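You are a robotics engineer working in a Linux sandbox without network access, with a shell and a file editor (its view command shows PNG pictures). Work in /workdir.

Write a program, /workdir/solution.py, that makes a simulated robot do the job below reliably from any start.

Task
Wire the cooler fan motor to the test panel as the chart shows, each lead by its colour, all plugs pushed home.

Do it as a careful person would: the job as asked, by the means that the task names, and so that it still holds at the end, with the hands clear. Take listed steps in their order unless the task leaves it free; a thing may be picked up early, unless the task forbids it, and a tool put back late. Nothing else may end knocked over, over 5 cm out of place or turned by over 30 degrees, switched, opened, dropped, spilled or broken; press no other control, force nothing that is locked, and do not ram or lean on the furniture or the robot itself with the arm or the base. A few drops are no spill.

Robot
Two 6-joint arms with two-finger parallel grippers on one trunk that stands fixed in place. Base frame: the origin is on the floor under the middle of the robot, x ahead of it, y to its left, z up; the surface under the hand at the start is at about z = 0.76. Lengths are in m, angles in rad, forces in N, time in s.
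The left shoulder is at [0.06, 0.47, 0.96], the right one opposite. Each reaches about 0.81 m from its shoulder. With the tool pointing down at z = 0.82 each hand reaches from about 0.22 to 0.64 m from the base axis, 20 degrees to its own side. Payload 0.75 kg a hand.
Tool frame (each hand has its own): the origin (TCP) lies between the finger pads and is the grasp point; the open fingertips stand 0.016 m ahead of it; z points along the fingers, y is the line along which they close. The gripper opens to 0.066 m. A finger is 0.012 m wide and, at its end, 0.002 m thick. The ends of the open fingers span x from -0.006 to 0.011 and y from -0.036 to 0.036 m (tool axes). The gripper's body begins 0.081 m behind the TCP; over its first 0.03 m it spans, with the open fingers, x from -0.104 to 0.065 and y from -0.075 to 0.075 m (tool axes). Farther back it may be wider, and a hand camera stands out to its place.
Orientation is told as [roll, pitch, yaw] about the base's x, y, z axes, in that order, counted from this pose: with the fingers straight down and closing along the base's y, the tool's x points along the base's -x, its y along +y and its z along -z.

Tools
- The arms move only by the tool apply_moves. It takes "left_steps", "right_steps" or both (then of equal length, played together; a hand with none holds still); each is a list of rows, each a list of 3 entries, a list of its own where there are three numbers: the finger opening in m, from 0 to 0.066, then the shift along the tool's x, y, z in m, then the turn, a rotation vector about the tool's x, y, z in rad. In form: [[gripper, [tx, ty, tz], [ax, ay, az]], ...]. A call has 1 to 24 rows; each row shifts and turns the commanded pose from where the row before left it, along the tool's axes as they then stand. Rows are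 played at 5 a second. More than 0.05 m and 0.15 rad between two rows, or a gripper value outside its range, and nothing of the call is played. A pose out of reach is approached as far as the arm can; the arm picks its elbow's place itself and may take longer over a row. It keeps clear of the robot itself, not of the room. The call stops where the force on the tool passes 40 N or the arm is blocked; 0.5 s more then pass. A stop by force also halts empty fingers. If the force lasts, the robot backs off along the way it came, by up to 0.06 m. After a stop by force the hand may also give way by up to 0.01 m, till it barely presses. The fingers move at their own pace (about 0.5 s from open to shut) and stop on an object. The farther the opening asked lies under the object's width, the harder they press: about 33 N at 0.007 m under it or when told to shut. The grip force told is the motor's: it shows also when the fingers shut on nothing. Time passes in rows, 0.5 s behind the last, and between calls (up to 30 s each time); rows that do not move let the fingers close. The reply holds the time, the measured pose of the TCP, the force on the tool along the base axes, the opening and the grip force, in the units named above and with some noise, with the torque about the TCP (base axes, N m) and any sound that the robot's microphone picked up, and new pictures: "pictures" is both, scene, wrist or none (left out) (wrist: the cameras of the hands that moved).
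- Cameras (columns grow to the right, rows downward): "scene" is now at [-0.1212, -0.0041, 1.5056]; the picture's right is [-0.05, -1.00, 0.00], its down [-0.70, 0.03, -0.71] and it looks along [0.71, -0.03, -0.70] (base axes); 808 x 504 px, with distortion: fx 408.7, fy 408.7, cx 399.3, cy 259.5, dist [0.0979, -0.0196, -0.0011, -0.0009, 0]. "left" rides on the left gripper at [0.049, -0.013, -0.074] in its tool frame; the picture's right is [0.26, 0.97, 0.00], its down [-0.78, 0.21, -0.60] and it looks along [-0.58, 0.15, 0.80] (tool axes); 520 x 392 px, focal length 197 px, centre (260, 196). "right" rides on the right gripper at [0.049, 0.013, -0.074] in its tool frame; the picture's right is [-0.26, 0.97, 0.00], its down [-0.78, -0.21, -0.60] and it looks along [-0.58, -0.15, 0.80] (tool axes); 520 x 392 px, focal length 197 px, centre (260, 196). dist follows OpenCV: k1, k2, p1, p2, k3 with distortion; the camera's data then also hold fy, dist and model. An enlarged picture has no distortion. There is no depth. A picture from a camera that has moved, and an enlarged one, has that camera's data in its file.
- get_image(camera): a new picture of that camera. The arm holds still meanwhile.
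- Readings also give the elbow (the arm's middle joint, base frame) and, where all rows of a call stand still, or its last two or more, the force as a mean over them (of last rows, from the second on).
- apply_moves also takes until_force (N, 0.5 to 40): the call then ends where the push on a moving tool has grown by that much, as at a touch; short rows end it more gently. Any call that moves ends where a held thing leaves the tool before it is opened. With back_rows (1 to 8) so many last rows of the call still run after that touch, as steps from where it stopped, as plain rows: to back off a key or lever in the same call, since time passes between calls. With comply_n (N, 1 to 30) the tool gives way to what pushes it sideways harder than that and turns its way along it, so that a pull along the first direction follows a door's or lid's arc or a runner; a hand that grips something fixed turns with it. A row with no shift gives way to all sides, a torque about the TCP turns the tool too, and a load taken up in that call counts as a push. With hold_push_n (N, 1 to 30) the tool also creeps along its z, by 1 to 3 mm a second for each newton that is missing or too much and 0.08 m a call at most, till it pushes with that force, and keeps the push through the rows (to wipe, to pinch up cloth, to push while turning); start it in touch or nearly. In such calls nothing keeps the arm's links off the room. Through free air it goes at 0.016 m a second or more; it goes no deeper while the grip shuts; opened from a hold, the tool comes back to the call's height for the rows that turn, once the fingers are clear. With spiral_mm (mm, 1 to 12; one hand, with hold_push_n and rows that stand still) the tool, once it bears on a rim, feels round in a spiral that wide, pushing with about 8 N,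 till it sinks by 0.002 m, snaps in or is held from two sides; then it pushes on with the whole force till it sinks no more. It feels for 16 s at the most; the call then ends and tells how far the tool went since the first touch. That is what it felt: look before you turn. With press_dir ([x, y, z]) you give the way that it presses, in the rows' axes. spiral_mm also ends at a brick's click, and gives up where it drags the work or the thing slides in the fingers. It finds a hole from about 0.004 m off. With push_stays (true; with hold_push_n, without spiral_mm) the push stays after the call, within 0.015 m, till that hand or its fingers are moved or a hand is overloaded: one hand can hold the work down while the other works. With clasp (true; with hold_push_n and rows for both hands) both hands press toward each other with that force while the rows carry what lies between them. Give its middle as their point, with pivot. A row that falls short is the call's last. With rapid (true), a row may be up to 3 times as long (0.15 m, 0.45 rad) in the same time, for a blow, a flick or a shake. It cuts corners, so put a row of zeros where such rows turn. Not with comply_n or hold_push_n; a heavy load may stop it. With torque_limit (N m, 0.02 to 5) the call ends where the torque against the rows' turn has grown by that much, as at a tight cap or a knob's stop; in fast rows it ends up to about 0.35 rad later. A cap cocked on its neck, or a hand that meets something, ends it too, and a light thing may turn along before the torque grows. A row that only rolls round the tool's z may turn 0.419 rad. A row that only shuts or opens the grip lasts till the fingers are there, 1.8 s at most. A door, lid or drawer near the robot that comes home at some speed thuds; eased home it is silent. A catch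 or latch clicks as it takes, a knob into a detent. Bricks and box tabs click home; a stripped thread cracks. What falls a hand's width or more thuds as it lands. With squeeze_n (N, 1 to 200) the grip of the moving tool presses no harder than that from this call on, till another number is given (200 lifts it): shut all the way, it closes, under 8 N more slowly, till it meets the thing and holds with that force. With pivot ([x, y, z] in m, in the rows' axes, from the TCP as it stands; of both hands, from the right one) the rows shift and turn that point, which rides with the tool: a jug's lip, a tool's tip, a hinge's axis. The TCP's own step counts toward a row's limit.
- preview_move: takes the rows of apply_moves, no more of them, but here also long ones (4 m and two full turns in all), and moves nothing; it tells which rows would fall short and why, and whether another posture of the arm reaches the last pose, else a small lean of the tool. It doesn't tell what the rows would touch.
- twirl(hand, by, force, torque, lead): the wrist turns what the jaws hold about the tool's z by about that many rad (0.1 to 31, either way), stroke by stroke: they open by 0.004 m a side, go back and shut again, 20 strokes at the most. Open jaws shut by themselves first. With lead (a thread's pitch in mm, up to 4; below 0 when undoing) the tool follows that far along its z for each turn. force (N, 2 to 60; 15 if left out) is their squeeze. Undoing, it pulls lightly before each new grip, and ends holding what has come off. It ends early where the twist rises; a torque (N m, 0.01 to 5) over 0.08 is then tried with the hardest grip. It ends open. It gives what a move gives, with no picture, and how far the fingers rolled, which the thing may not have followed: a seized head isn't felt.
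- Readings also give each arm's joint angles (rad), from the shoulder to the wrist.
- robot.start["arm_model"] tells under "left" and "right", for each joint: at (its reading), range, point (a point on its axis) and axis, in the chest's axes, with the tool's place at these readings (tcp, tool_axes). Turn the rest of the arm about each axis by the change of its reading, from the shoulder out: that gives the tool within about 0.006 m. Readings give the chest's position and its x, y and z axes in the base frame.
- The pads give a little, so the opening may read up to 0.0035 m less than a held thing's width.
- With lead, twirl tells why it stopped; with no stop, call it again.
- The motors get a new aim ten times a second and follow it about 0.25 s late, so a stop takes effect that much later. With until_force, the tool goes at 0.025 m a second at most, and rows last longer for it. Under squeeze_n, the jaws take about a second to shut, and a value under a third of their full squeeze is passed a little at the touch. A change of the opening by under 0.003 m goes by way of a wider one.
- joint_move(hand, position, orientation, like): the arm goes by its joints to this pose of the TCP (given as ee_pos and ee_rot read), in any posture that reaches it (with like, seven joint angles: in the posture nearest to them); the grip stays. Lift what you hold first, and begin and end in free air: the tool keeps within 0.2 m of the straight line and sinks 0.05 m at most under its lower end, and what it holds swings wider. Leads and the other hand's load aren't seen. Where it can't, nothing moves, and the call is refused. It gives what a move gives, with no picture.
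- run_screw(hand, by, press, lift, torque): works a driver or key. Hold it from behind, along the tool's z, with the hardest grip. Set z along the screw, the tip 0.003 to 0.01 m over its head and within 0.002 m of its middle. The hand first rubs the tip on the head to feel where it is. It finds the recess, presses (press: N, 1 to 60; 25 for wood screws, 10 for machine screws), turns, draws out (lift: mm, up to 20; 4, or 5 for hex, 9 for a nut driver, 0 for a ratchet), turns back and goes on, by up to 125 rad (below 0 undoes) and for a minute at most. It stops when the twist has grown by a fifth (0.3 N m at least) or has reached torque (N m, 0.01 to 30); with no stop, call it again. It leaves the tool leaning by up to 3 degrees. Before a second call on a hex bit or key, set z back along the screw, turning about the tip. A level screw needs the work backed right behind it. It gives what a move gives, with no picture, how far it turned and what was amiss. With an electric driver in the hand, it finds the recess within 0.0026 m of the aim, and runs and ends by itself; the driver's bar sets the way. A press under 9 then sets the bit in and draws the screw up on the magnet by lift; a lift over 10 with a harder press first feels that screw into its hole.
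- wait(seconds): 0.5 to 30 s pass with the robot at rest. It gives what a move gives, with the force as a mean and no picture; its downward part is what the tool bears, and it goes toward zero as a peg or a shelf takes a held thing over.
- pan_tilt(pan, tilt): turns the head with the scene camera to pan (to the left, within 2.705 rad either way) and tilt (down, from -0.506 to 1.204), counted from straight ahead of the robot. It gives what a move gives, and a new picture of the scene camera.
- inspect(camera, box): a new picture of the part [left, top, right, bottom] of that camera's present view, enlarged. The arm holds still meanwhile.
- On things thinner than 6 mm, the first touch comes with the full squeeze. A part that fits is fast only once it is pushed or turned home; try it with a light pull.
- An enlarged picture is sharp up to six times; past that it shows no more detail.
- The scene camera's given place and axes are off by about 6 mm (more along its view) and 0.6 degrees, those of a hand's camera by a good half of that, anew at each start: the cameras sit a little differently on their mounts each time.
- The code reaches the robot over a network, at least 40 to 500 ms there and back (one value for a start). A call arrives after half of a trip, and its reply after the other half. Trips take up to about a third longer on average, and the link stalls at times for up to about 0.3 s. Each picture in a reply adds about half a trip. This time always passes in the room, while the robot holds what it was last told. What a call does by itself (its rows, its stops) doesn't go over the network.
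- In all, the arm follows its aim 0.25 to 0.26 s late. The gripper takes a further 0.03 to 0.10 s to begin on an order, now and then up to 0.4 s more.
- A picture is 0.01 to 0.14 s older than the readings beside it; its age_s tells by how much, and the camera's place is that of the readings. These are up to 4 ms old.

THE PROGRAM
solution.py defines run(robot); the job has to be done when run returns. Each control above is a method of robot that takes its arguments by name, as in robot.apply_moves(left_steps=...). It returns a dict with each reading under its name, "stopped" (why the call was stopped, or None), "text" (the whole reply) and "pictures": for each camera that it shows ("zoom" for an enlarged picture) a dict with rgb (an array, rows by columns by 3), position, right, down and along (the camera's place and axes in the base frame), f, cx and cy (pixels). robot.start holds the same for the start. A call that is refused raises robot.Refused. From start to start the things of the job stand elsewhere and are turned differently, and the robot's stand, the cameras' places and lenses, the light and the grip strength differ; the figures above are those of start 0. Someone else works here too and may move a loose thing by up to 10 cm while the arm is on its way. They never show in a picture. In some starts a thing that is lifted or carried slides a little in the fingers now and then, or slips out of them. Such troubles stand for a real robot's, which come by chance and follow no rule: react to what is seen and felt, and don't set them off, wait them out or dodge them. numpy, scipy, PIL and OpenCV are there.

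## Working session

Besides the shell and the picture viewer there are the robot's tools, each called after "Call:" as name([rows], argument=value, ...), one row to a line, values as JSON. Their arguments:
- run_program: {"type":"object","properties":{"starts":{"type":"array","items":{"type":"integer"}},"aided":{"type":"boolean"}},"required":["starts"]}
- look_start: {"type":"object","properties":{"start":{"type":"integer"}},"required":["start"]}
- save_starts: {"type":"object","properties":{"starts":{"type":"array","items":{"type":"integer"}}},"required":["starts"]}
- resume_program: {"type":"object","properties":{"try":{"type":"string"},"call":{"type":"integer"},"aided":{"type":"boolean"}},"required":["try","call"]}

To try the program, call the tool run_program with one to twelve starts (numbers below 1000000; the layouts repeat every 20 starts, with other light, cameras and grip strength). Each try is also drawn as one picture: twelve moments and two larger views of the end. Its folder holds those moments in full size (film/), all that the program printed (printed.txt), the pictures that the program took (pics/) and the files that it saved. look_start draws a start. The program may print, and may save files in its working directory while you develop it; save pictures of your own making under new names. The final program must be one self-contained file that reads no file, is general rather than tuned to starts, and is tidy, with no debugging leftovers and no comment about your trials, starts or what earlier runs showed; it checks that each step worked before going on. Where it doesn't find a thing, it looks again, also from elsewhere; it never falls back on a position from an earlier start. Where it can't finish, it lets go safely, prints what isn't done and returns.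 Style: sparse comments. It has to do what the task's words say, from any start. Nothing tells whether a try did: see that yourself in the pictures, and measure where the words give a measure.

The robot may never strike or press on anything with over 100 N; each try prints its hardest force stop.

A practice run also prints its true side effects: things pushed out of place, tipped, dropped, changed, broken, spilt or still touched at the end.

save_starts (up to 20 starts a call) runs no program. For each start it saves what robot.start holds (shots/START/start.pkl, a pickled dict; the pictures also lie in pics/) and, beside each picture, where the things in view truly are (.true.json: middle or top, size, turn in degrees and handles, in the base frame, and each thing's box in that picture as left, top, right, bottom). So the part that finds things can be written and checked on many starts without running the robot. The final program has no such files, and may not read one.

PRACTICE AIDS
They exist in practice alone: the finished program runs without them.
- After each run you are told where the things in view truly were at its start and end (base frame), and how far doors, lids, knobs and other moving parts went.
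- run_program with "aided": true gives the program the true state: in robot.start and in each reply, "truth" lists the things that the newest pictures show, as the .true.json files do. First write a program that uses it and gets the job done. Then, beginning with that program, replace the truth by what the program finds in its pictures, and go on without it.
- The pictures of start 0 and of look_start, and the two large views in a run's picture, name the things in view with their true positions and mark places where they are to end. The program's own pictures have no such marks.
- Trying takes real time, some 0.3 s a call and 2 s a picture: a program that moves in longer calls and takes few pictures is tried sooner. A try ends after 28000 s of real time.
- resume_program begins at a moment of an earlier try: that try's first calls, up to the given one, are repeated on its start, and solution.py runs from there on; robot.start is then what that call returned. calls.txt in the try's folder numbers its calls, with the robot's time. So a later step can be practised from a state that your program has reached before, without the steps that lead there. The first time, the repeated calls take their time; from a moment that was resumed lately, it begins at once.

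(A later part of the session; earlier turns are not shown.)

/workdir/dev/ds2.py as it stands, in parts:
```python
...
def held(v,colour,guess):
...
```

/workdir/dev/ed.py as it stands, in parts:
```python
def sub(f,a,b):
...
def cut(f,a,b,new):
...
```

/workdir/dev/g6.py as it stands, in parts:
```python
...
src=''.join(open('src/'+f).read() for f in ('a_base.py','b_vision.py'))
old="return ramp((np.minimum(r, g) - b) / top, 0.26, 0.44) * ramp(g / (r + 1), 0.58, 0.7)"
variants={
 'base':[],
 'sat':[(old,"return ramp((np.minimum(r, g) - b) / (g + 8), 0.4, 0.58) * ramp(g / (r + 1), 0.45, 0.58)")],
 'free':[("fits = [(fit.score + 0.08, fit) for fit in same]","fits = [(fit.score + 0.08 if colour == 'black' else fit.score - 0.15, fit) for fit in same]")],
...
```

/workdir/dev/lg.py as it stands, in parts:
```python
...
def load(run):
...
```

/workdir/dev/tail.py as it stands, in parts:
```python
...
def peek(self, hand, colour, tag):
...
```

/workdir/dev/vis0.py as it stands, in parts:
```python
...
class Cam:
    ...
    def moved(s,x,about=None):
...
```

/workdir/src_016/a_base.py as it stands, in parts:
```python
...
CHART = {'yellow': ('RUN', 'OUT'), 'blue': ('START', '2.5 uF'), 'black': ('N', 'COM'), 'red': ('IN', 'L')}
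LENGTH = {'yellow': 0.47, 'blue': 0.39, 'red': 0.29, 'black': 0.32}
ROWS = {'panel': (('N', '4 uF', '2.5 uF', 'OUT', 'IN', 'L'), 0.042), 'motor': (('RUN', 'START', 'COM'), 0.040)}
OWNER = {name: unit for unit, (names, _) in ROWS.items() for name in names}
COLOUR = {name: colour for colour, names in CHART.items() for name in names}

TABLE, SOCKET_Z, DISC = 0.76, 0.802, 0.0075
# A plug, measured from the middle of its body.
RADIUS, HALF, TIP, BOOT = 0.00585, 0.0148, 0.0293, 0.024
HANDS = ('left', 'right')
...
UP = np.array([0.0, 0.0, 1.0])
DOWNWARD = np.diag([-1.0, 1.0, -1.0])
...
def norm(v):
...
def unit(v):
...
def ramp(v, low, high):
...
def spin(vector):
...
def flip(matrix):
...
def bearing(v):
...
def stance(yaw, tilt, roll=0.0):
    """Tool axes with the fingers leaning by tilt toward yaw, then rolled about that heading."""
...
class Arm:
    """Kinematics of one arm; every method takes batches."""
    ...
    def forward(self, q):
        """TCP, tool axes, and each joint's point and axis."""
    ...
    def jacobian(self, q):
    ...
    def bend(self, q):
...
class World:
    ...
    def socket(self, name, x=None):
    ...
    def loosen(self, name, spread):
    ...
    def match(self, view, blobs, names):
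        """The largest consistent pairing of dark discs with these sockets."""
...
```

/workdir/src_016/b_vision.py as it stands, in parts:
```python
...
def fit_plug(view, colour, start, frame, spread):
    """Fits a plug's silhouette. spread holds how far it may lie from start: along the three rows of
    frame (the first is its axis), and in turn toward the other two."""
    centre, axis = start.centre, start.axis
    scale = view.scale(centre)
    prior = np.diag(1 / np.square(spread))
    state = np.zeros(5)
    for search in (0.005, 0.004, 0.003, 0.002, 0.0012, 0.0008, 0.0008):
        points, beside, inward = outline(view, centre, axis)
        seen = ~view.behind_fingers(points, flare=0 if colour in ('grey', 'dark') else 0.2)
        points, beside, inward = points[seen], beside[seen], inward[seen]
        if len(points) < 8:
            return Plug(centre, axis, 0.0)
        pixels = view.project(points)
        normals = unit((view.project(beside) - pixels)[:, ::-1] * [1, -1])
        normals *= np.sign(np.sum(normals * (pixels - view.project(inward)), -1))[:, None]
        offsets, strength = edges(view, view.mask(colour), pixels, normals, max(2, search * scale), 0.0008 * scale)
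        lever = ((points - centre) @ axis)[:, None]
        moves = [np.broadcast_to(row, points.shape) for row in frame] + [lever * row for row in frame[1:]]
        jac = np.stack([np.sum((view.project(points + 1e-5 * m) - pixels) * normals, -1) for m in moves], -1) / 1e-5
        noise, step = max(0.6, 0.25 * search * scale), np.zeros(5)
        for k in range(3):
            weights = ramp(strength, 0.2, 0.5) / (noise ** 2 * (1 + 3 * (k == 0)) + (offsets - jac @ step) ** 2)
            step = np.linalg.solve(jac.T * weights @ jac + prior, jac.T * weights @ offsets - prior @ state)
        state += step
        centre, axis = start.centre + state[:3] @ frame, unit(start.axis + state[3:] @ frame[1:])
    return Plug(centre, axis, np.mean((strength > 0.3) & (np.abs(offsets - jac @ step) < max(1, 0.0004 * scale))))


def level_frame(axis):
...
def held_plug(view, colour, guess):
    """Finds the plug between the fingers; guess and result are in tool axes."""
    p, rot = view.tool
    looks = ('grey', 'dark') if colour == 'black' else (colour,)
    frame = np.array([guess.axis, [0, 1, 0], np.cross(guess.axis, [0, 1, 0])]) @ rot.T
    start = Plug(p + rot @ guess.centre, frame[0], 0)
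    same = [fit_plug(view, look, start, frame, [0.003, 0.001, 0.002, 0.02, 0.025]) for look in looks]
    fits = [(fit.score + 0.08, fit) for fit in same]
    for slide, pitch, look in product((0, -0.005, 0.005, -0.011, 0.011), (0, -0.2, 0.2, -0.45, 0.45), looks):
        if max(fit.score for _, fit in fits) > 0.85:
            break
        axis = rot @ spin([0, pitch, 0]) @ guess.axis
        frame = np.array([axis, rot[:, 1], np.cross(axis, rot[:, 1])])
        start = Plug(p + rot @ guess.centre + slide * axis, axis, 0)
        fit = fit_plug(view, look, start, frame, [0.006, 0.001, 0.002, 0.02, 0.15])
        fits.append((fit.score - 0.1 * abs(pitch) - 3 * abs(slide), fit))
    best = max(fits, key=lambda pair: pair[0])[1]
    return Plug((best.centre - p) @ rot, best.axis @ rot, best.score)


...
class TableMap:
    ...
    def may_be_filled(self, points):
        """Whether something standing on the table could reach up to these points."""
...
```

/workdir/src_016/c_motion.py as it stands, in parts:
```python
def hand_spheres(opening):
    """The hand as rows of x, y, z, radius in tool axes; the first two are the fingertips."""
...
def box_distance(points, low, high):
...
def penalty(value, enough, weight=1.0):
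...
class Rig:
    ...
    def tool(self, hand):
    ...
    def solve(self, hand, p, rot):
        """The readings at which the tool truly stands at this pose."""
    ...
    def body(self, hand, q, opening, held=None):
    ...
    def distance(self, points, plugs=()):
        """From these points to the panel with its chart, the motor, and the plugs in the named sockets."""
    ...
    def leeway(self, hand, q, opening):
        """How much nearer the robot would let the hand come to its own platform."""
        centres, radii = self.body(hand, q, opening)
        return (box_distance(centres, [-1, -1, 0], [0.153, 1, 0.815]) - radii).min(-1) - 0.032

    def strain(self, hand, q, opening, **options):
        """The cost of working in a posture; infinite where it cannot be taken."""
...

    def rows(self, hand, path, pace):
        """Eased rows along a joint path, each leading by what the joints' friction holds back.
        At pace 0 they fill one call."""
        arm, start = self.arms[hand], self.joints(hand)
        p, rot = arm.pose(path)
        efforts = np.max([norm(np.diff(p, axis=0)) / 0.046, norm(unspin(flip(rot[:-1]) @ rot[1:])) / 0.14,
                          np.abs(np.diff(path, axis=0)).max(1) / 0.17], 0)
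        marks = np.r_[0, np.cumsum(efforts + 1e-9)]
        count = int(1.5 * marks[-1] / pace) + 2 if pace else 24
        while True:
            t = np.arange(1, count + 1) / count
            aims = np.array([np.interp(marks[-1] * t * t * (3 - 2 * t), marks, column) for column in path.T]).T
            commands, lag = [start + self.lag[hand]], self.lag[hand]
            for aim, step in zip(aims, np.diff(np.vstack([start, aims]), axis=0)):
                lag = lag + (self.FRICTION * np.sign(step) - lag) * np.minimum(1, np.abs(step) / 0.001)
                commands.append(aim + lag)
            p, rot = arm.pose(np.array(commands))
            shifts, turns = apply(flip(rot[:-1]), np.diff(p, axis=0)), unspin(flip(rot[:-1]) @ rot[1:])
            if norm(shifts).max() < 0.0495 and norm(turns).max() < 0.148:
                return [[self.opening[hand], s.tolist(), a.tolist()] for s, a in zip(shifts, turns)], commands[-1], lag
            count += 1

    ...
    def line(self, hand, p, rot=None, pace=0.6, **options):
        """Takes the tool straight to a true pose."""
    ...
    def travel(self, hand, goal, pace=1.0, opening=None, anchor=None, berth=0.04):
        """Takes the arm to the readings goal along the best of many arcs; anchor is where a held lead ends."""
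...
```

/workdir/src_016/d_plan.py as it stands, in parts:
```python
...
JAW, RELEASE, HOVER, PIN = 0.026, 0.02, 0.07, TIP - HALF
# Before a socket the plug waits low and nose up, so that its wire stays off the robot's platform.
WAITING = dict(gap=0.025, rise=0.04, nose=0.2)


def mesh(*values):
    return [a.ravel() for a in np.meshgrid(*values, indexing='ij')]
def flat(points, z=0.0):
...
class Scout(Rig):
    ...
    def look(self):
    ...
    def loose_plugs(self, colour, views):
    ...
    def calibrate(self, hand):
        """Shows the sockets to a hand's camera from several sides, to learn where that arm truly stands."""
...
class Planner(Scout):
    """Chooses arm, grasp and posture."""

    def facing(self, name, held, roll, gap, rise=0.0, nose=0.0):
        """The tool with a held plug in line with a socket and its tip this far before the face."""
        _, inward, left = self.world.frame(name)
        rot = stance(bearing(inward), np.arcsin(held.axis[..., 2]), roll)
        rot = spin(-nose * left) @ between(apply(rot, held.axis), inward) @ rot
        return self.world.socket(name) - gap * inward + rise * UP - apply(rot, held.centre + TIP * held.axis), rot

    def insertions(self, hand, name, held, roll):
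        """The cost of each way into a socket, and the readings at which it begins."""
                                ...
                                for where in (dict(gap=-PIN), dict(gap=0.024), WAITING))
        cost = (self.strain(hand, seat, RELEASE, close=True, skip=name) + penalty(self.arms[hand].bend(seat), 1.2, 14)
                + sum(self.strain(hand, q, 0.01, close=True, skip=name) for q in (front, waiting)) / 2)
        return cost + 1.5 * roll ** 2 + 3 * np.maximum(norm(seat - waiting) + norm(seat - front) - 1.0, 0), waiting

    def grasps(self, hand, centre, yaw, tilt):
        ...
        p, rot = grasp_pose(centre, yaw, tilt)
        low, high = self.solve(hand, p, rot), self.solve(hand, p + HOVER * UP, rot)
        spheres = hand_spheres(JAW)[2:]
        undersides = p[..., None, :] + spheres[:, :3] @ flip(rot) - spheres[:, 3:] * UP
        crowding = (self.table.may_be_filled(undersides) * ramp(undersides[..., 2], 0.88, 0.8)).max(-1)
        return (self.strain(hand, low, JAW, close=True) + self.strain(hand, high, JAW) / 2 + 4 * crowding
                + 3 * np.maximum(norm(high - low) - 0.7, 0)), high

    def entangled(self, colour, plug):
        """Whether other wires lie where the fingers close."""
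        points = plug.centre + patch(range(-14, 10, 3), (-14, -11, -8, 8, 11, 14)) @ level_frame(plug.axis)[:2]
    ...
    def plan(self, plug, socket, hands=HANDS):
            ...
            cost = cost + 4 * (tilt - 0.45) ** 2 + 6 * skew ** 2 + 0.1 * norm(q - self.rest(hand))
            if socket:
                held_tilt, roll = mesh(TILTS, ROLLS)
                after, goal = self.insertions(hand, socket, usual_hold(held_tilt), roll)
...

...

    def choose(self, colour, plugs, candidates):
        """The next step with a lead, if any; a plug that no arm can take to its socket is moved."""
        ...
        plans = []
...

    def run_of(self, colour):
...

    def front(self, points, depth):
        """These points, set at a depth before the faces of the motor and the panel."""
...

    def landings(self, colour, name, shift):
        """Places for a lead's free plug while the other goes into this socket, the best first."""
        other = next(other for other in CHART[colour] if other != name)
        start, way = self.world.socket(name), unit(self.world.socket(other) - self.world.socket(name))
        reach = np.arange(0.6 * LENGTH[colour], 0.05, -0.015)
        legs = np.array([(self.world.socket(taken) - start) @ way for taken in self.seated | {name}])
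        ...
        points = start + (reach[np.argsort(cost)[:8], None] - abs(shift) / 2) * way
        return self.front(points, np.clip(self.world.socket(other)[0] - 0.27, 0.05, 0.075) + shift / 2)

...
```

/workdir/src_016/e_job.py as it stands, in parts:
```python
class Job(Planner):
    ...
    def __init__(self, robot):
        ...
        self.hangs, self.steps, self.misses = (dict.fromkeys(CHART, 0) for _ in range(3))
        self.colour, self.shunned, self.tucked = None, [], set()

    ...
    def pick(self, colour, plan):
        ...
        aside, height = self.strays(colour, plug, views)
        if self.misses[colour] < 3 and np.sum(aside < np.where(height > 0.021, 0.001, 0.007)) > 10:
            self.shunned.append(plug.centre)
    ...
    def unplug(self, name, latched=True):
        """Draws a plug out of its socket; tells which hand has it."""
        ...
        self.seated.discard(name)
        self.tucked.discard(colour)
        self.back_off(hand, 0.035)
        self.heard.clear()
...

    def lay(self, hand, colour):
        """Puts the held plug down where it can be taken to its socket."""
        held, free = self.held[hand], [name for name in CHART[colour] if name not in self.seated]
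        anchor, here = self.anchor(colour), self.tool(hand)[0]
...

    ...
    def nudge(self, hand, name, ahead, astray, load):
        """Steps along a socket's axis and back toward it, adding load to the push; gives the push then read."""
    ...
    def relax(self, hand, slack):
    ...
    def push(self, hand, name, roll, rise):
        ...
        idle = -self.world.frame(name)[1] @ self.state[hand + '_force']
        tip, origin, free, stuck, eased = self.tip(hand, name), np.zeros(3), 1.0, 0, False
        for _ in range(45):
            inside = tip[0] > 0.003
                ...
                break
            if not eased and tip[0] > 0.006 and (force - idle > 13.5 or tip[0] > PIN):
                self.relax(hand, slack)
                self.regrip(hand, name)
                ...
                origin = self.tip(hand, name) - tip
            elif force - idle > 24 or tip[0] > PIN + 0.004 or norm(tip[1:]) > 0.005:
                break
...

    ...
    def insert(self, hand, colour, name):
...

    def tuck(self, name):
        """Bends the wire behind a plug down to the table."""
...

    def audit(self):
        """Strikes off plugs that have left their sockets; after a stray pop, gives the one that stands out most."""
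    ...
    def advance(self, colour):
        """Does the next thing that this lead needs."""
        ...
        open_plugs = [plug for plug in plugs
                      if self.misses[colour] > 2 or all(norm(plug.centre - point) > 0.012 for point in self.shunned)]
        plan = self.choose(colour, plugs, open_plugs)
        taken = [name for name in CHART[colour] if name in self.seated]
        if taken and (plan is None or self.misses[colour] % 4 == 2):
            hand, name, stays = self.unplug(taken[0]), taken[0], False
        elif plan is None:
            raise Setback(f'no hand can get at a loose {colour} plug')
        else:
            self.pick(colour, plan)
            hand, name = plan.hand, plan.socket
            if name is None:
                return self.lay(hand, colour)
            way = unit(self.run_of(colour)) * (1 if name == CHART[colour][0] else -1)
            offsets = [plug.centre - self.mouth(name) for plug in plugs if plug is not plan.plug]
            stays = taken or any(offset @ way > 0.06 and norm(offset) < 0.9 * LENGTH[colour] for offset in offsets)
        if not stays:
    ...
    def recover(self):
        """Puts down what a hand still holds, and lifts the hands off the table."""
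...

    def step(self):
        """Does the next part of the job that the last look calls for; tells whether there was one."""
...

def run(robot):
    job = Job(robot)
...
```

View /workdir/pics/a.png

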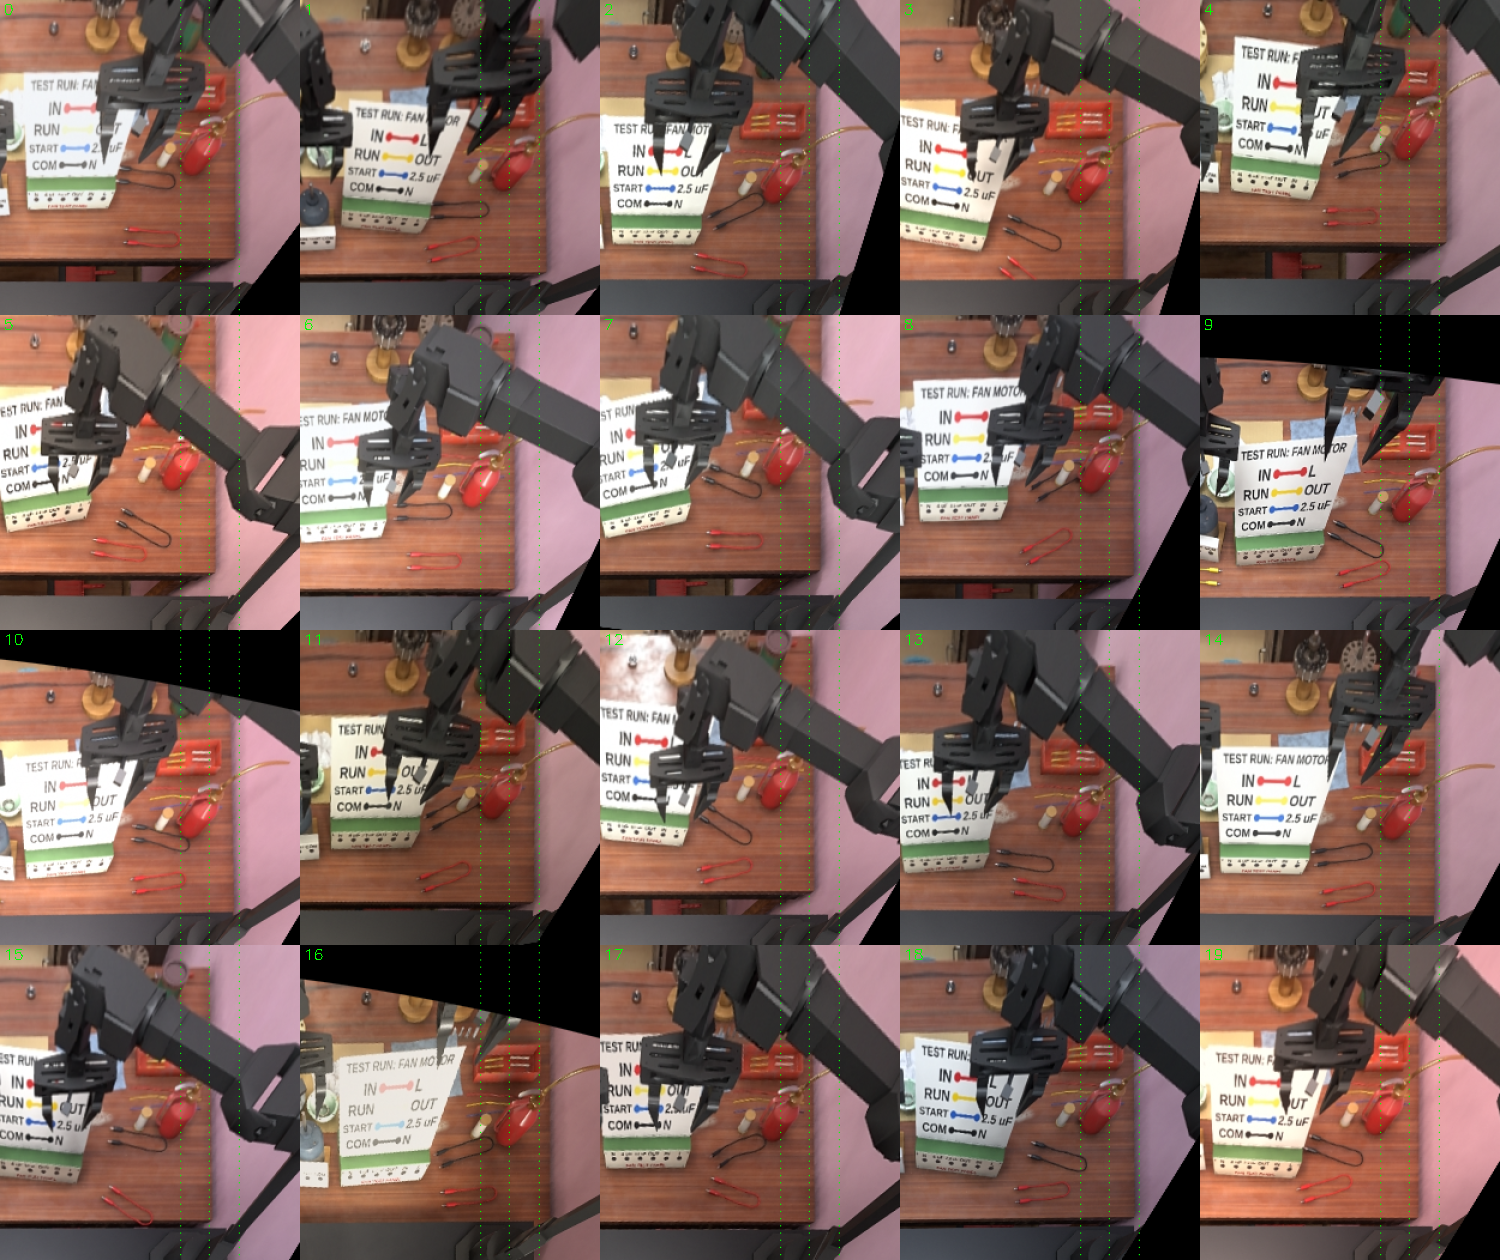

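```bash
cd /workdir; cat > dev/bl.py <<'EOF'
import sys,glob,re; sys.path.insert(0,'dev')
from lg import *
exec(''.join(open('src/'+f).read() for f in ('a_base.py',)))
K=np.array([65.0, 280, 280, 80, 150, 10]); rows=[]
for d in sorted(glob.glob('runs/016_*')):
    s,L=load(d[5:]); T=open(d+'/trace.txt').read().split('\n'); arms={h:Arm(s,h) for h in HANDS}
    for i,l in enumerate(T):
        m=re.match(r'\s*(\d+)\s+push \((\w+), ([^,]+), (\S+),.*-> (\w+)',l)
        if not m: continue
        n,h=int(m[1]),m[2]; j=n-1
        while len(L[j-1][1].get(h+'_steps',[]))<=2 and L[j-1][0]=='apply_moves': j-=1
        r=L[j-1][2]; p=np.array(r[h+'_ee_pos']); R=Rotation.from_euler('xyz',r[h+'_ee_rot']).as_matrix()@DOWNWARD; lead=0; blocked=False
        for k in range(j,n):
            for g,t,a in L[k][1][h+'_steps']: p=p+R@t; R=R@spin(a)
            lead=max(lead,norm(p-L[k][2][h+'_ee_pos']))
            if L[k][2]['stopped']: blocked=True; break
        q=np.array(r[h+'_joint angles'])[Arm.JOINTS]; J=arms[h].jacobian(q)
        rows.append((1e3*np.sum(J[0]**2/K),1e3*lead,d[14:],h[0],m[3],m[5],blocked,arms[h].bend(q)))
for r in sorted(rows,reverse=True)[:34]: print('%.1f mm/N lead %.0f %s %s %s %s %s bend %.2f'%r)
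print(np.percentile([r[0] for r in rows],[10,50,75]))
EOF
python3 dev/bl.py; cat /tmp/ds.log | grep 016_
```

```text
Traceback (most recent call last):
  File "/workdir/dev/bl.py", line 12, in <module>
    r=L[j-1][2]; p=np.array(r[h+'_ee_pos']); R=Rotation.from_euler('xyz',r[h+'_ee_rot']).as_matrix()@DOWNWARD; lead=0; blocked=False
                            ~^^^^^^^^^^^^^
KeyError: 'left_ee_pos'
```

```bash
cd /workdir; sed -i "s/while len(L\[j-1\]\[1\].get(h+'_steps',\[\]))<=2 and L\[j-1\]\[0\]=='apply_moves': j-=1/while len(L[j-1][1].get(h+'_steps',[]))<=2 and L[j-2][0]=='apply_moves': j-=1/" dev/bl.py; python3 dev/bl.py; cat /tmp/ds.log | grep 016_
```

```text
6.6 mm/N lead 5 49 l OUT False False bend 0.68
6.6 mm/N lead 9 49 l OUT False False bend 0.68
6.6 mm/N lead 28 49 l OUT False False bend 0.69
6.6 mm/N lead 69 49 l OUT True False bend 0.69
4.9 mm/N lead 92 45 l OUT False True bend 1.12
4.8 mm/N lead 69 43 r N True False bend 1.05
4.7 mm/N lead 49 54 l 2.5 uF True False bend 1.14
4.6 mm/N lead 54 55 r N True False bend 1.24
4.5 mm/N lead 58 46 l OUT True False bend 1.08
4.5 mm/N lead 62 53 r N True False bend 1.09
4.5 mm/N lead 78 56 l N True False bend 1.37
4.5 mm/N lead 50 45 r N True False bend 0.87
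4.3 mm/N lead 67 46 r N True False bend 1.14
4.3 mm/N lead 62 56 r COM True False bend 1.19
4.2 mm/N lead 9 56 r COM False False bend 1.19
4.2 mm/N lead 38 43 l OUT True False bend 1.28
4.0 mm/N lead 51 46 l 2.5 uF True False bend 1.11
3.9 mm/N lead 48 42 r N True False bend 1.28
3.9 mm/N lead 23 53 l 2.5 uF False False bend 1.23
3.9 mm/N lead 55 53 l 2.5 uF True False bend 1.23
3.8 mm/N lead 49 54 r N True False bend 1.22
3.7 mm/N lead 38 55 l 2.5 uF True False bend 1.32
3.6 mm/N lead 41 43 l 2.5 uF True False bend 1.32
3.6 mm/N lead 51 50 r N True False bend 1.33
3.5 mm/N lead 45 44 r N True False bend 1.25
3.2 mm/N lead 36 45 r 2.5 uF True False bend 1.25
3.1 mm/N lead 55 49 r N True False bend 1.52
3.0 mm/N lead 30 41 l START True False bend 1.46
3.0 mm/N lead 40 55 r OUT True False bend 1.40
3.0 mm/N lead 26 49 l COM True False bend 1.40
2.9 mm/N lead 34 44 l COM True False bend 1.24
2.9 mm/N lead 41 41 r N True False bend 1.48
2.8 mm/N lead 40 41 r N True False bend 1.50
2.8 mm/N lead 42 41 r N True False bend 1.49
[1.43157026 2.26017805 2.85636802]
```

```bash
cd /workdir; cat dev/ed.py; cat > /tmp/e1.py <<'EOF'
from ed import *
sub(B, "return ramp((np.minimum(r, g) - b) / top, 0.26, 0.44) * ramp(g / (r + 1), 0.58, 0.7)",
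       "return ramp((np.minimum(r, g) - b) / (g + 8), 0.4, 0.58) * ramp(g / (r + 1), 0.45, 0.58)")
sub(B, "('grey', 'dark') else 0.2)", "('grey', 'dark') else 0.1)")
sub(B, "    same = [fit_plug(view, look, start, frame, [0.003, 0.001, 0.002, 0.02, 0.025]) for look in looks]",
       "    give = 0.025 if colour == 'black' else 0.07\n    same = [fit_plug(view, look, start, frame, [0.003, 0.001, 0.002, 0.02, give]) for look in looks]")

sub(C, '''        """How much nearer the robot would let the hand come to its own platform."""
        centres, radii = self.body(hand, q, opening)
        return (box_distance(centres, [-1, -1, 0], [0.153, 1, 0.815]) - radii).min(-1) - 0.032
''', '''        """How much nearer the arm may come to the robot's own platform, or go out past the robot's side."""
        centres, radii = self.body(hand, q, opening)
        platform = box_distance(centres, [-1, -1, 0], [0.153, 1, 0.815]) - radii - 0.032
        elbow = self.arms[hand].forward(q)[2][..., 2, 1]
        return np.minimum(np.minimum(platform, FLANK - np.abs(centres[..., 1]) - radii).min(-1), FLANK - np.abs(elbow) - 0.06)
''')
sub(A, "TABLE, SOCKET_Z, DISC = 0.76, 0.802, 0.0075\n", "TABLE, SOCKET_Z, DISC = 0.76, 0.802, 0.0075\nFLANK = 0.585  # the arms keep within the robot's own half width, clear of walls\n")
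sub(C, '''    def rows(self, hand, path, pace):''', '''    def softness(self, hand, q, direction):
        """How far the tool trails its command for each newton that it pushes in this direction."""
        return np.sum((direction @ self.arms[hand].jacobian(q)[..., :3, :]) ** 2 / self.STIFFNESS, -1)

    def rows(self, hand, path, pace):''')

sub(D, '''        cost = (self.strain(hand, seat, RELEASE, close=True, skip=name) + penalty(self.arms[hand].bend(seat), 1.2, 14)
                + sum(''', '''        soft = np.maximum(self.softness(hand, seat, self.world.frame(name)[1]) / 0.003 - 1, 0)
        cost = (self.strain(hand, seat, RELEASE, close=True, skip=name) + 5 * soft ** 2
                + penalty(self.arms[hand].bend(seat), 1.2, 10)
                + sum(''')
sub(D, '''        spheres = hand_spheres(JAW)[2:]
        undersides = p[..., None, :] + spheres[:, :3] @ flip(rot) - spheres[:, 3:] * UP
        crowding = (self.table.may_be_filled(undersides) * ramp(undersides[..., 2], 0.88, 0.8)).max(-1)
        return (self.strain(hand, low, JAW, close=True) + self.strain(hand, high, JAW) / 2 + 4 * crowding
                + 3 * np.maximum(norm(high - low) - 0.7, 0)), high
''', '''        spheres = hand_spheres(JAW)
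        centres = p[..., None, :] + spheres[:, :3] @ flip(rot)
        undersides = (centres - spheres[:, 3:] * UP)[..., 2:, :]
        crowding = (self.table.may_be_filled(undersides) * ramp(undersides[..., 2], 0.88, 0.8)).max(-1)
        passing = self.distance(flat(centres[..., :2, :], SOCKET_Z), self.seated).min(-1)
        return (self.strain(hand, low, JAW, close=True) + self.strain(hand, high, JAW) / 2 + 4 * crowding
                + penalty(passing, 0.013, 12) + 3 * np.maximum(norm(high - low) - 0.7, 0)), high
''')
sub(D, '''    """Chooses arm, grasp and posture."""
''', '''    """Chooses arm, grasp and posture."""

    def __init__(self, robot):
        super().__init__(robot)
        self.failed, self.undone = [], dict.fromkeys(CHART, 0)
''')
sub(D, '''            if socket:
                held_tilt''', '''            for old in self.failed:
                if old.hand == hand and norm(old.plug.centre - plug.centre) < 0.008:
                    cost += 1.5 + 2 * (np.abs(skew - old.skew) < 0.1)
            if socket:
                held_tilt''')
cut(D, "    def choose(self, colour, plugs, candidates):", "    def front(self, points, depth):", '''    def sideways(self, name):
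        """The direction along the faces from a socket toward the one at its lead's other end."""
        left = unit(sum(self.world.frame(owner)[2] for owner in ROWS))
        return left * np.sign((self.world.socket(PARTNER[name]) - self.world.socket(name)) @ left)

    def ends(self, colour):
        """A lead's free sockets in working order. A short lead between the units begins where there is
        less room, and at its other end when it has to be laid anew."""
        first, second = CHART[colour]
        run = self.world.socket(second) - self.world.socket(first)
        if OWNER[first] != OWNER[second] and norm(run) < 0.15 and (run[0] < -0.045) != self.undone[colour] % 2:
            first, second = second, first
        return [name for name in (first, second) if name not in self.seated]

    def choose(self, colour, plugs, candidates):
        """The next step with a lead, if any; a plug that no arm can take to its socket is moved."""
        free, plans = self.ends(colour), []
        for plug in candidates:
            doubt = 3 * self.entangled(colour, plug) + 4 * max(0.85 - plug.score, 0)
            side = np.cross(plug.axis, sum(other.centre - plug.centre for other in plugs)) @ UP
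            for name in free + [None]:
                plan = self.plan(plug, name)
                extra = (side * self.sideways(name)[1] < 0) + 7 * (name != free[0]) if name else 12
                plans.append(plan._replace(cost=plan.cost + doubt + extra))
        return min((plan for plan in plans if np.isfinite(plan.cost)), key=lambda plan: plan.cost, default=None)

    def buries(self, colour, other):
        """Whether this lead's loop would come to lie over a loose plug of the other."""
        name = CHART[colour][0]
        start, way = self.world.socket(name), self.sideways(name)
        width = (self.world.socket(PARTNER[name]) - start) @ way
        return any(-0.04 < (plug.centre - start) @ way < width + 0.04 and plug.centre[0] < start[0] + 0.02
                   for plug in self.loose_plugs(other, self.views))

''')
sub(D, '''        other = next(other for other in CHART[colour] if other != name)
        start, way = self.world.socket(name), unit(self.world.socket(other) - self.world.socket(name))
''', '''        start, way = self.world.socket(name), self.sideways(name)
''')
sub(D, "np.clip(self.world.socket(other)[0] - 0.27", "np.clip(self.world.socket(PARTNER[name])[0] - 0.27")
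sub(A, "for name in names}\n\nTABLE", "for name in names}\nPARTNER = {name: other for names in CHART.values() for name, other in (names, names[::-1])}\n\nTABLE")

sub(E, "        self.colour, self.shunned, self.tucked = None, [], set()", "        self.colour, self.shunned, self.places, self.cramped = None, [], {}, list(ROWS)")
sub(E, "        self.tucked.discard(colour)\n", "")
for tag in ('lifted', 'hanging', 'touch', 'laid', 'waiting'):
    sub(E, f"        self.peek(hand, colour, '{tag}')\n", "")
sub(E, "held, free = self.held[hand], [name for name in CHART[colour] if name not in self.seated]", "held, free = self.held[hand], self.ends(colour)")
sub(E, '''        tip, origin, free, stuck, eased = self.tip(hand, name), np.zeros(3), 1.0, 0, False
''', '''        tip, origin, free, stuck, eased, met = self.tip(hand, name), np.zeros(3), 1.0, 0, False, 0.0
''')
sub(E, '''            if not eased and tip[0] > 0.006 and (force - idle > 13.5 or tip[0] > PIN):
''', '''            # A pin that enters goes on under a growing push; one on the rim stops dead.
            met = tip[0] if force - idle < 3.5 else met
            entered = eased or tip[0] > max(0.006, met + 0.0025)
            if entered and not eased and (force - idle > 13.5 or tip[0] > PIN):
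''')
sub(E, "            elif force - idle > 24 or", "            elif force - idle > (24 if entered else 17) or")
cut(E, "    def tuck(self, name):", "    def audit(self):", '''    def make_room(self, name):
        """Eases a unit back a little if its leads' loops reach the robot's platform."""
        names, pitch = ROWS[name]
        origin, inward, left = self.world.frame(name)
        frame = level_frame(inward)
        along, aside, _ = frame @ (origin - self.places[name])
        wanted = min(ROOMY - min(self.world.socket(socket)[0] for socket in names), LEEWAY,
                     np.sqrt(max(LEEWAY ** 2 - aside ** 2, 0)) - along)
        if wanted < 0.008:
            return
        opening = (pitch - 0.002) * (len(names) % 2)
        tilt, roll = mesh(np.radians([25, 32, 39, 46]), np.radians([-20, -10, 0, 10, 20]))
        rot = stance(bearing(inward) + 0 * tilt, tilt, roll)
        p = origin + 0.013 * UP - rot @ [-0.006, 0, 0.016]
        ways = []
        for hand in HANDS:
            low, high = self.solve(hand, p, rot), self.solve(hand, p - 0.025 * inward + 0.05 * UP, rot)
            cost = (self.strain(hand, low, opening, close=True) + self.strain(hand, high, opening) + 12 * roll ** 2
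                    + 1000 * self.softness(hand, low, inward))
            ways.append((cost.min(), hand, cost.argmin(), high))
        cost, hand, i, high = min(ways)
        if not np.isfinite(cost):
            return
        self.travel(hand, high[i], opening=opening, berth=0.02)
        self.line(hand, p[i] - 0.012 * inward, rot[i], pace=0.4)
        slack, tip, free = self.lag[hand], frame @ (self.tool(hand)[0] - p[i]), 1.0
        for _ in range(50):
            force = self.nudge(hand, name, 0.0005 + 0.0025 * free, tip[1:], 2 * (1 - free))
            before, tip = tip, frame @ (self.tool(hand)[0] - p[i])
            free = ramp(tip[0] - before[0], 0.0003, 0.002)
            if tip[0] > wanted - 0.003 or force > 32 or norm(tip[1:]) > 0.008:
                break
        self.relax(hand, slack)
        self.world.x[self.world.part[name]][:2] += max(tip[0], 0) * inward[:2]
        self.world.loosen(name, [0.003, 0.003, 0.04])
        self.line(hand, self.tool(hand)[0] - 0.02 * inward + 0.05 * UP)

''')
sub(D, "WAITING = dict(gap=0.025, rise=0.04, nose=0.2)\n", "WAITING = dict(gap=0.025, rise=0.04, nose=0.2)\n# Loops from sockets this far ahead hang clear of the platform; no unit is shifted by more than the leeway.\nROOMY, LEEWAY = 0.38, 0.039\n")
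sub(E, '''            hand, name, stays = self.unplug(taken[0]), taken[0], False
''', '''            hand, stays = self.unplug(taken[0]), False
            self.undone[colour] += 1
            name = self.ends(colour)[0]
''')
sub(E, '''            self.pick(colour, plan)
            hand, name = plan.hand, plan.socket
''', '''            self.failed.append(plan)
            self.pick(colour, plan)
            hand, name = self.failed.pop().hand, plan.socket
''')
sub(E, '''            way = unit(self.run_of(colour)) * (1 if name == CHART[colour][0] else -1)
''', '')
sub(E, "stays = taken or any(offset @ way > 0.06 and norm(offset) < 0.9 * LENGTH[colour] for offset in offsets)",
       "stays = taken or any(offset @ self.sideways(name) > 0.06 and norm(offset) < 0.9 * LENGTH[colour]\n                                 for offset in offsets)")
cut(E, "    def step(self):", "def run(robot):", '''    def next_lead(self):
        """A lead that is begun comes first, then one that lies where the next loop will go."""
        todo = [colour for colour in CHART if self.ends(colour) and self.steps[colour] < 12]
        todo.sort(key=lambda colour: (len(self.ends(colour)), self.misses[colour] // 3))
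        if todo and len(self.ends(todo[0])) == 2 and todo[0] != self.colour:
            todo.sort(key=lambda other, first=todo[0]: other == first or not self.buries(first, other))
        return todo[0] if todo else None

    def step(self):
        """Does the next part of the job that the last look calls for; tells whether there was one."""
        shaky = self.audit()
        self.colour = colour = COLOUR[shaky] if shaky else self.next_lead()
        if shaky:
            self.insert(self.unplug(shaky, latched=False), colour, shaky)
        elif colour:
            self.steps[colour] += 1
            self.misses[colour] += 1
            self.advance(colour)
            self.misses[colour], self.shunned, self.failed = 0, [], []
        elif self.cramped:
            self.make_room(self.cramped.pop())
        else:
            return False
        return True

    def work(self):
        untried = list(HANDS)
        for _ in range(50):
            try:
                self.look()
                if untried:
                    while untried:
                        self.calibrate(untried.pop(0))
                    continue
                self.places = self.places or {name: self.world.frame(name)[0] for name in ROWS}
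                if not self.step():
                    return
            except Setback as trouble:
                print(trouble)
                self.recover()


''')
sub(E, "if self.misses[colour] < 3 and np.sum(aside", "if self.misses[colour] < 4 and np.sum(aside")
sub(E, "if self.misses[colour] > 2 or all(", "if self.misses[colour] > 3 or all(")
sub(E, "self.misses[colour] % 4 == 2", "self.misses[colour] % 4 == 3")
EOF
PYTHONPATH=dev python3 /tmp/e1.py; grep -n "run_of\|peek\|tuck" src/*.py; cat /tmp/ds.log | grep 016_
```

```text
def sub(f,a,b):
    f='/workdir/'+f; s=open(f).read(); assert s.count(a)==1,(f,a,s.count(a)); open(f,'w').write(s.replace(a,b))
def cut(f,a,b,new):
    f='/workdir/'+f; s=open(f).read(); i=s.index(a); j=s.index(b,i) if b else len(s); open(f,'w').write(s[:i]+new+s[j:])
A,B,C,D,E='src/a_base.py','src/b_vision.py','src/c_motion.py','src/d_plan.py','src/e_job.py'
src/e_job.py:200:        tip, origin, free, stuck, eased, met = self.tip(hand, name), np.zeros(3), 1.0, 0, False, 0.0
src/e_job.py:204:            load = (1 - free) * (2.5 if inside else 1.5 if stuck < 3 else 0)
src/e_job.py:211:                stuck += free < 0.5
src/e_job.py:212:            if 'snap' in self.heard[mark:] or tip[0] < 0.003 and (stuck > 5 or force - idle > 10):
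016_start42 47
016_start41 44
016_start43 45
016_start44 39
```

```bash
cd /workdir && ls && ls dev src && wc -l src/*.py && cat dev/build.sh && cat dev/tail.py
```

```text
__pycache__
dev
pics
runs
shots
solution.py
src
src_014
src_015
src_016
start0
tools_view.py
tools_view2.py
dev:
a1.py
a10.py
a11.py
a2.py
a3.py
a4.py
a5.py
a6.py
a7.py
a8.py
a9.py
b1.py
b2.py
bb.py
bl.py
build.sh
cal.pkl
ds.py
ds2.py
ds_014_start12.pkl
ds_014_start13.pkl
ds_014_start2.pkl
ds_014_start6.pkl
ds_014_start8.pkl
ds_015_start21.pkl
ds_015_start22.pkl
ds_015_start26.pkl
ds_015_start29.pkl
ds_015_start33.pkl
ds_015_start36.pkl
ds_016_start41.pkl
ds_016_start42.pkl
ds_016_start43.pkl
ds_016_start44.pkl
ds_016_start45.pkl
ds_016_start46.pkl
ds_016_start50.pkl
ds_016_start55.pkl
ds_016_start56.pkl
e1.py
e2.py
e3.py
e4.py
e5.py
e6.py
e7.py
e8.py
ed.py
end.py
exp1.py
exp2.py
ext.py
f1.py
fake.py
fk.py
g1.py
g2.py
g3.py
g4.py
g5.py
g6.py
h1.py
held.pkl
kin.py
lay.py
lay2.py
leads.py
lg.py
lib0.py
lying.pkl
m1.py
mont.py
p1.py
pk.sh
prev.npy
pu.py
pu2.py
rp.py
rs.py
sn.py
t1.py
t2.py
t3.py
t4.py
t5.py
t6.py
t7.py
t8.py
t9.py
tail.py
tk.py
tk2.py
tp1.py
tp2.py
tp3.py
tplan.py
tr.sh
ts.sh
tv1.py
vis0.py
wl.py
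x1.py

src:
a_base.py
b_vision.py
c_motion.py
d_plan.py
e_job.py
  353 src/a_base.py
  311 src/b_vision.py
  286 src/c_motion.py
  332 src/d_plan.py
  403 src/e_job.py
 1685 total
#!/bin/sh
cd /workdir
if [ "$1" = final ]; then cat src/[a-e]_*.py > solution.py; else cat src/[a-e]_*.py dev/tail.py > solution.py; fi
python3 -m py_compile solution.py && wc -l solution.py


import pickle, traceback, time as _time
np.set_printoptions(precision=4, suppress=True, linewidth=200)
TRACE = []
def _short(v):
    if isinstance(v, Plug): return 'Plug(%s,%s,%.2f)' % (np.round(np.asarray(v.centre) * 1e3, 1), np.round(v.axis, 2), v.score)
    if isinstance(v, Plan): return 'Plan(%.1f %s t%.0f s%.0f %s %s)' % (v.cost, v.hand, np.degrees(v.tilt), np.degrees(v.skew), _short(v.plug), v.socket)
    if isinstance(v, View): return 'view'
    if isinstance(v, dict): return '{%s}' % ','.join(map(str, v))
    if isinstance(v, (list, tuple)): return '(%s)' % ', '.join(map(_short, v))
    if isinstance(v, np.ndarray): return 'R' if v.shape == (3, 3) else str(v) if v.size < 7 else 'arr'
    if isinstance(v, float): return '%.4f' % v
    return str(v)
class Recorder:
    def __init__(s, robot):
        s.robot, s.log, s.start, s.Refused = robot, [], robot.start, robot.Refused
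    def __getattr__(s, name):
        def call(**k):
            try: r = getattr(s.robot, name)(**k)
            except s.Refused as e:
                s.log.append((name, k, str(e))); raise
            s.log.append((name, k, dict(r, pictures={c: dict(p, rgb=cv2.imencode('.png', p['rgb'])[1]) for c, p in r.get('pictures', {}).items()})))
            if r.get('stopped') or r.get('heard') or 'as far as the arm' in r['text']:
                TRACE.append('%4d   ! %s %s %s' % (len(s.log), str(r.get('stopped'))[:110], r.get('heard'), 'SHORT' if 'as far as the arm' in r['text'] else ''))
            return r
        return call
REC = [None]
def _traced(owner, name, enter=False):
    f = owner[name] if isinstance(owner, dict) else getattr(owner, name)
    def g(*a, **k):
        args = a if isinstance(owner, dict) else a[1:]
        if enter: TRACE.append('%4d > %s %s' % (len(REC[0].log), name, _short(args)))
        try: r = f(*a, **k)
        except Setback as e:
            TRACE.append('%4d   %s SETBACK %s' % (len(REC[0].log), name, e)); raise
        if not enter: TRACE.append('%4d   %s %s -> %s' % (len(REC[0].log), name, _short(args), _short(r)))
        return r
    if isinstance(owner, dict): owner[name] = g
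    else: setattr(owner, name, g)
for _n in ('look', 'calibrate', 'pick', 'hang', 'lay', 'insert', 'recover', 'dangle', 'reseat', 'unplug', 'search', 'drag', 'tuck', 'regrip'):
    if hasattr(Job, _n): _traced(Job, _n, True)
for _n in ('locate', 'loose_plugs', 'choose', 'socketed', 'spot', 'touch_down', 'sight', 'approach', 'push', 'depth', 'pull', 'audit'):
    if hasattr(Job, _n): _traced(Job, _n)
for _n in ('held_plug', 'fit_disc', 'fingertip'): _traced(globals(), _n)
_run = run
def run(robot):
    REC[0] = rec = Recorder(robot)
    try: _run(rec)
    except Exception as e: TRACE.append(traceback.format_exc()); print("CRASH", repr(e))
    finally:
        if type(robot).__name__ not in ('Fake', 'Replay'):
            pickle.dump((rec.start, rec.log), open('log.pkl', 'wb')); open('trace.txt', 'w').write('\n'.join(TRACE) + '\n')
_shift = Job.shift_aim
NOW = {}
def shift_aim(self, hand, change):
    r = _shift(self, hand, change); name = NOW['name']; B = level_frame(self.world.frame(name)[1])
    T = [t for t in r.get('truth', []) if t['name'] == NOW['colour'] + ' banana plug' and norm(np.array(t['centre']) - self.tool(hand)[0]) < 0.025]
    TRACE.append('%4d      tip %s F %s %s' % (len(REC[0].log), (self.tip(hand, name) * 1e3).round(1), (B @ r[hand + '_force']).round(1), [t['tilt'] for t in T]))
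    return r
Job.shift_aim = shift_aim
_unplug = Job.unplug
def unplug(self, name, **k):
    NOW.update(name=name, colour=COLOUR[name]); return _unplug(self, name, **k)
Job.unplug = unplug
_strays = Job.strays
def strays(self, *a):
    t, h = _strays(self, *a)
    if len(t): TRACE.append('%4d   STRAYS %d blocking %d t>=%.0f h %.0f-%.0f' % (len(REC[0].log), len(t), np.sum(t < np.where(h > 0.021, 0.001, 0.007)), t.min() * 1e3, h.min() * 1e3, h.max() * 1e3))
    return t, h
Job.strays = strays
_insert = Job.insert
def insert(self, hand, colour, name):
    NOW.update(name=name, colour=colour); return _insert(self, hand, colour, name)
Job.insert = insert
_look = Job.look
def look(self):
    _look(self); T = {}
    for n, k, r in REC[0].log[-3:]:
        for t in r.get('truth', []):
            if 'plug' in t['name']: T[t['name'][:3], tuple(t['centre'])] = t
    o, n, l = self.world.frame('panel')
    TRACE.append('%4d   TRUTH ' % len(REC[0].log) + ' '.join('%s(%d,%d,%d|%d)' % (k[0], *(1e3 * (np.array(k[1]) - [0, 0, .76])), t['tilt']) for k, t in sorted(T.items())))
    T = {t['name']: t for n, k, r in REC[0].log[-3:] for t in r.get('truth', []) if 'test lead' in t['name']}
    if len(self.seated) == 8:
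        for t in T.values(): TRACE.append('%4d   LEAD %s %s' % (len(REC[0].log), t['name'][:3], ' '.join('(%d,%d,%d)' % tuple(1e3 * (np.array(c) - [0, 0, .76])) for c in sorted(t['corners']))))
Job.look = look
def peek(self, hand, colour, tag):
    self.overlook(np.array([self.world.socket('N')[0] - 0.08, 0.06, 0.78]), 900)
    T = [t for t in REC[0].log[-1][2].get('truth', []) if t['name'] == colour + ' banana plug']
    p, rot = self.tool(hand)
    TRACE.append('%4d   PEEK %s tcp (%d,%d,%d) yaw %d tilt %d ' % (len(REC[0].log), tag, *(1e3 * (p - [0, 0, .76])), np.degrees(bearing(rot @ [-1, 0, 1])), np.degrees(np.arccos(-rot[2, 2]))) + ' '.join('(%d,%d,%d|%d|%d)' % (*(1e3 * (np.array(t['centre']) - [0, 0, .76])), t['tilt'], t['yaw']) for t in T if norm(np.array(t['centre']) - p) > 0.03))
Job.peek = peek
```

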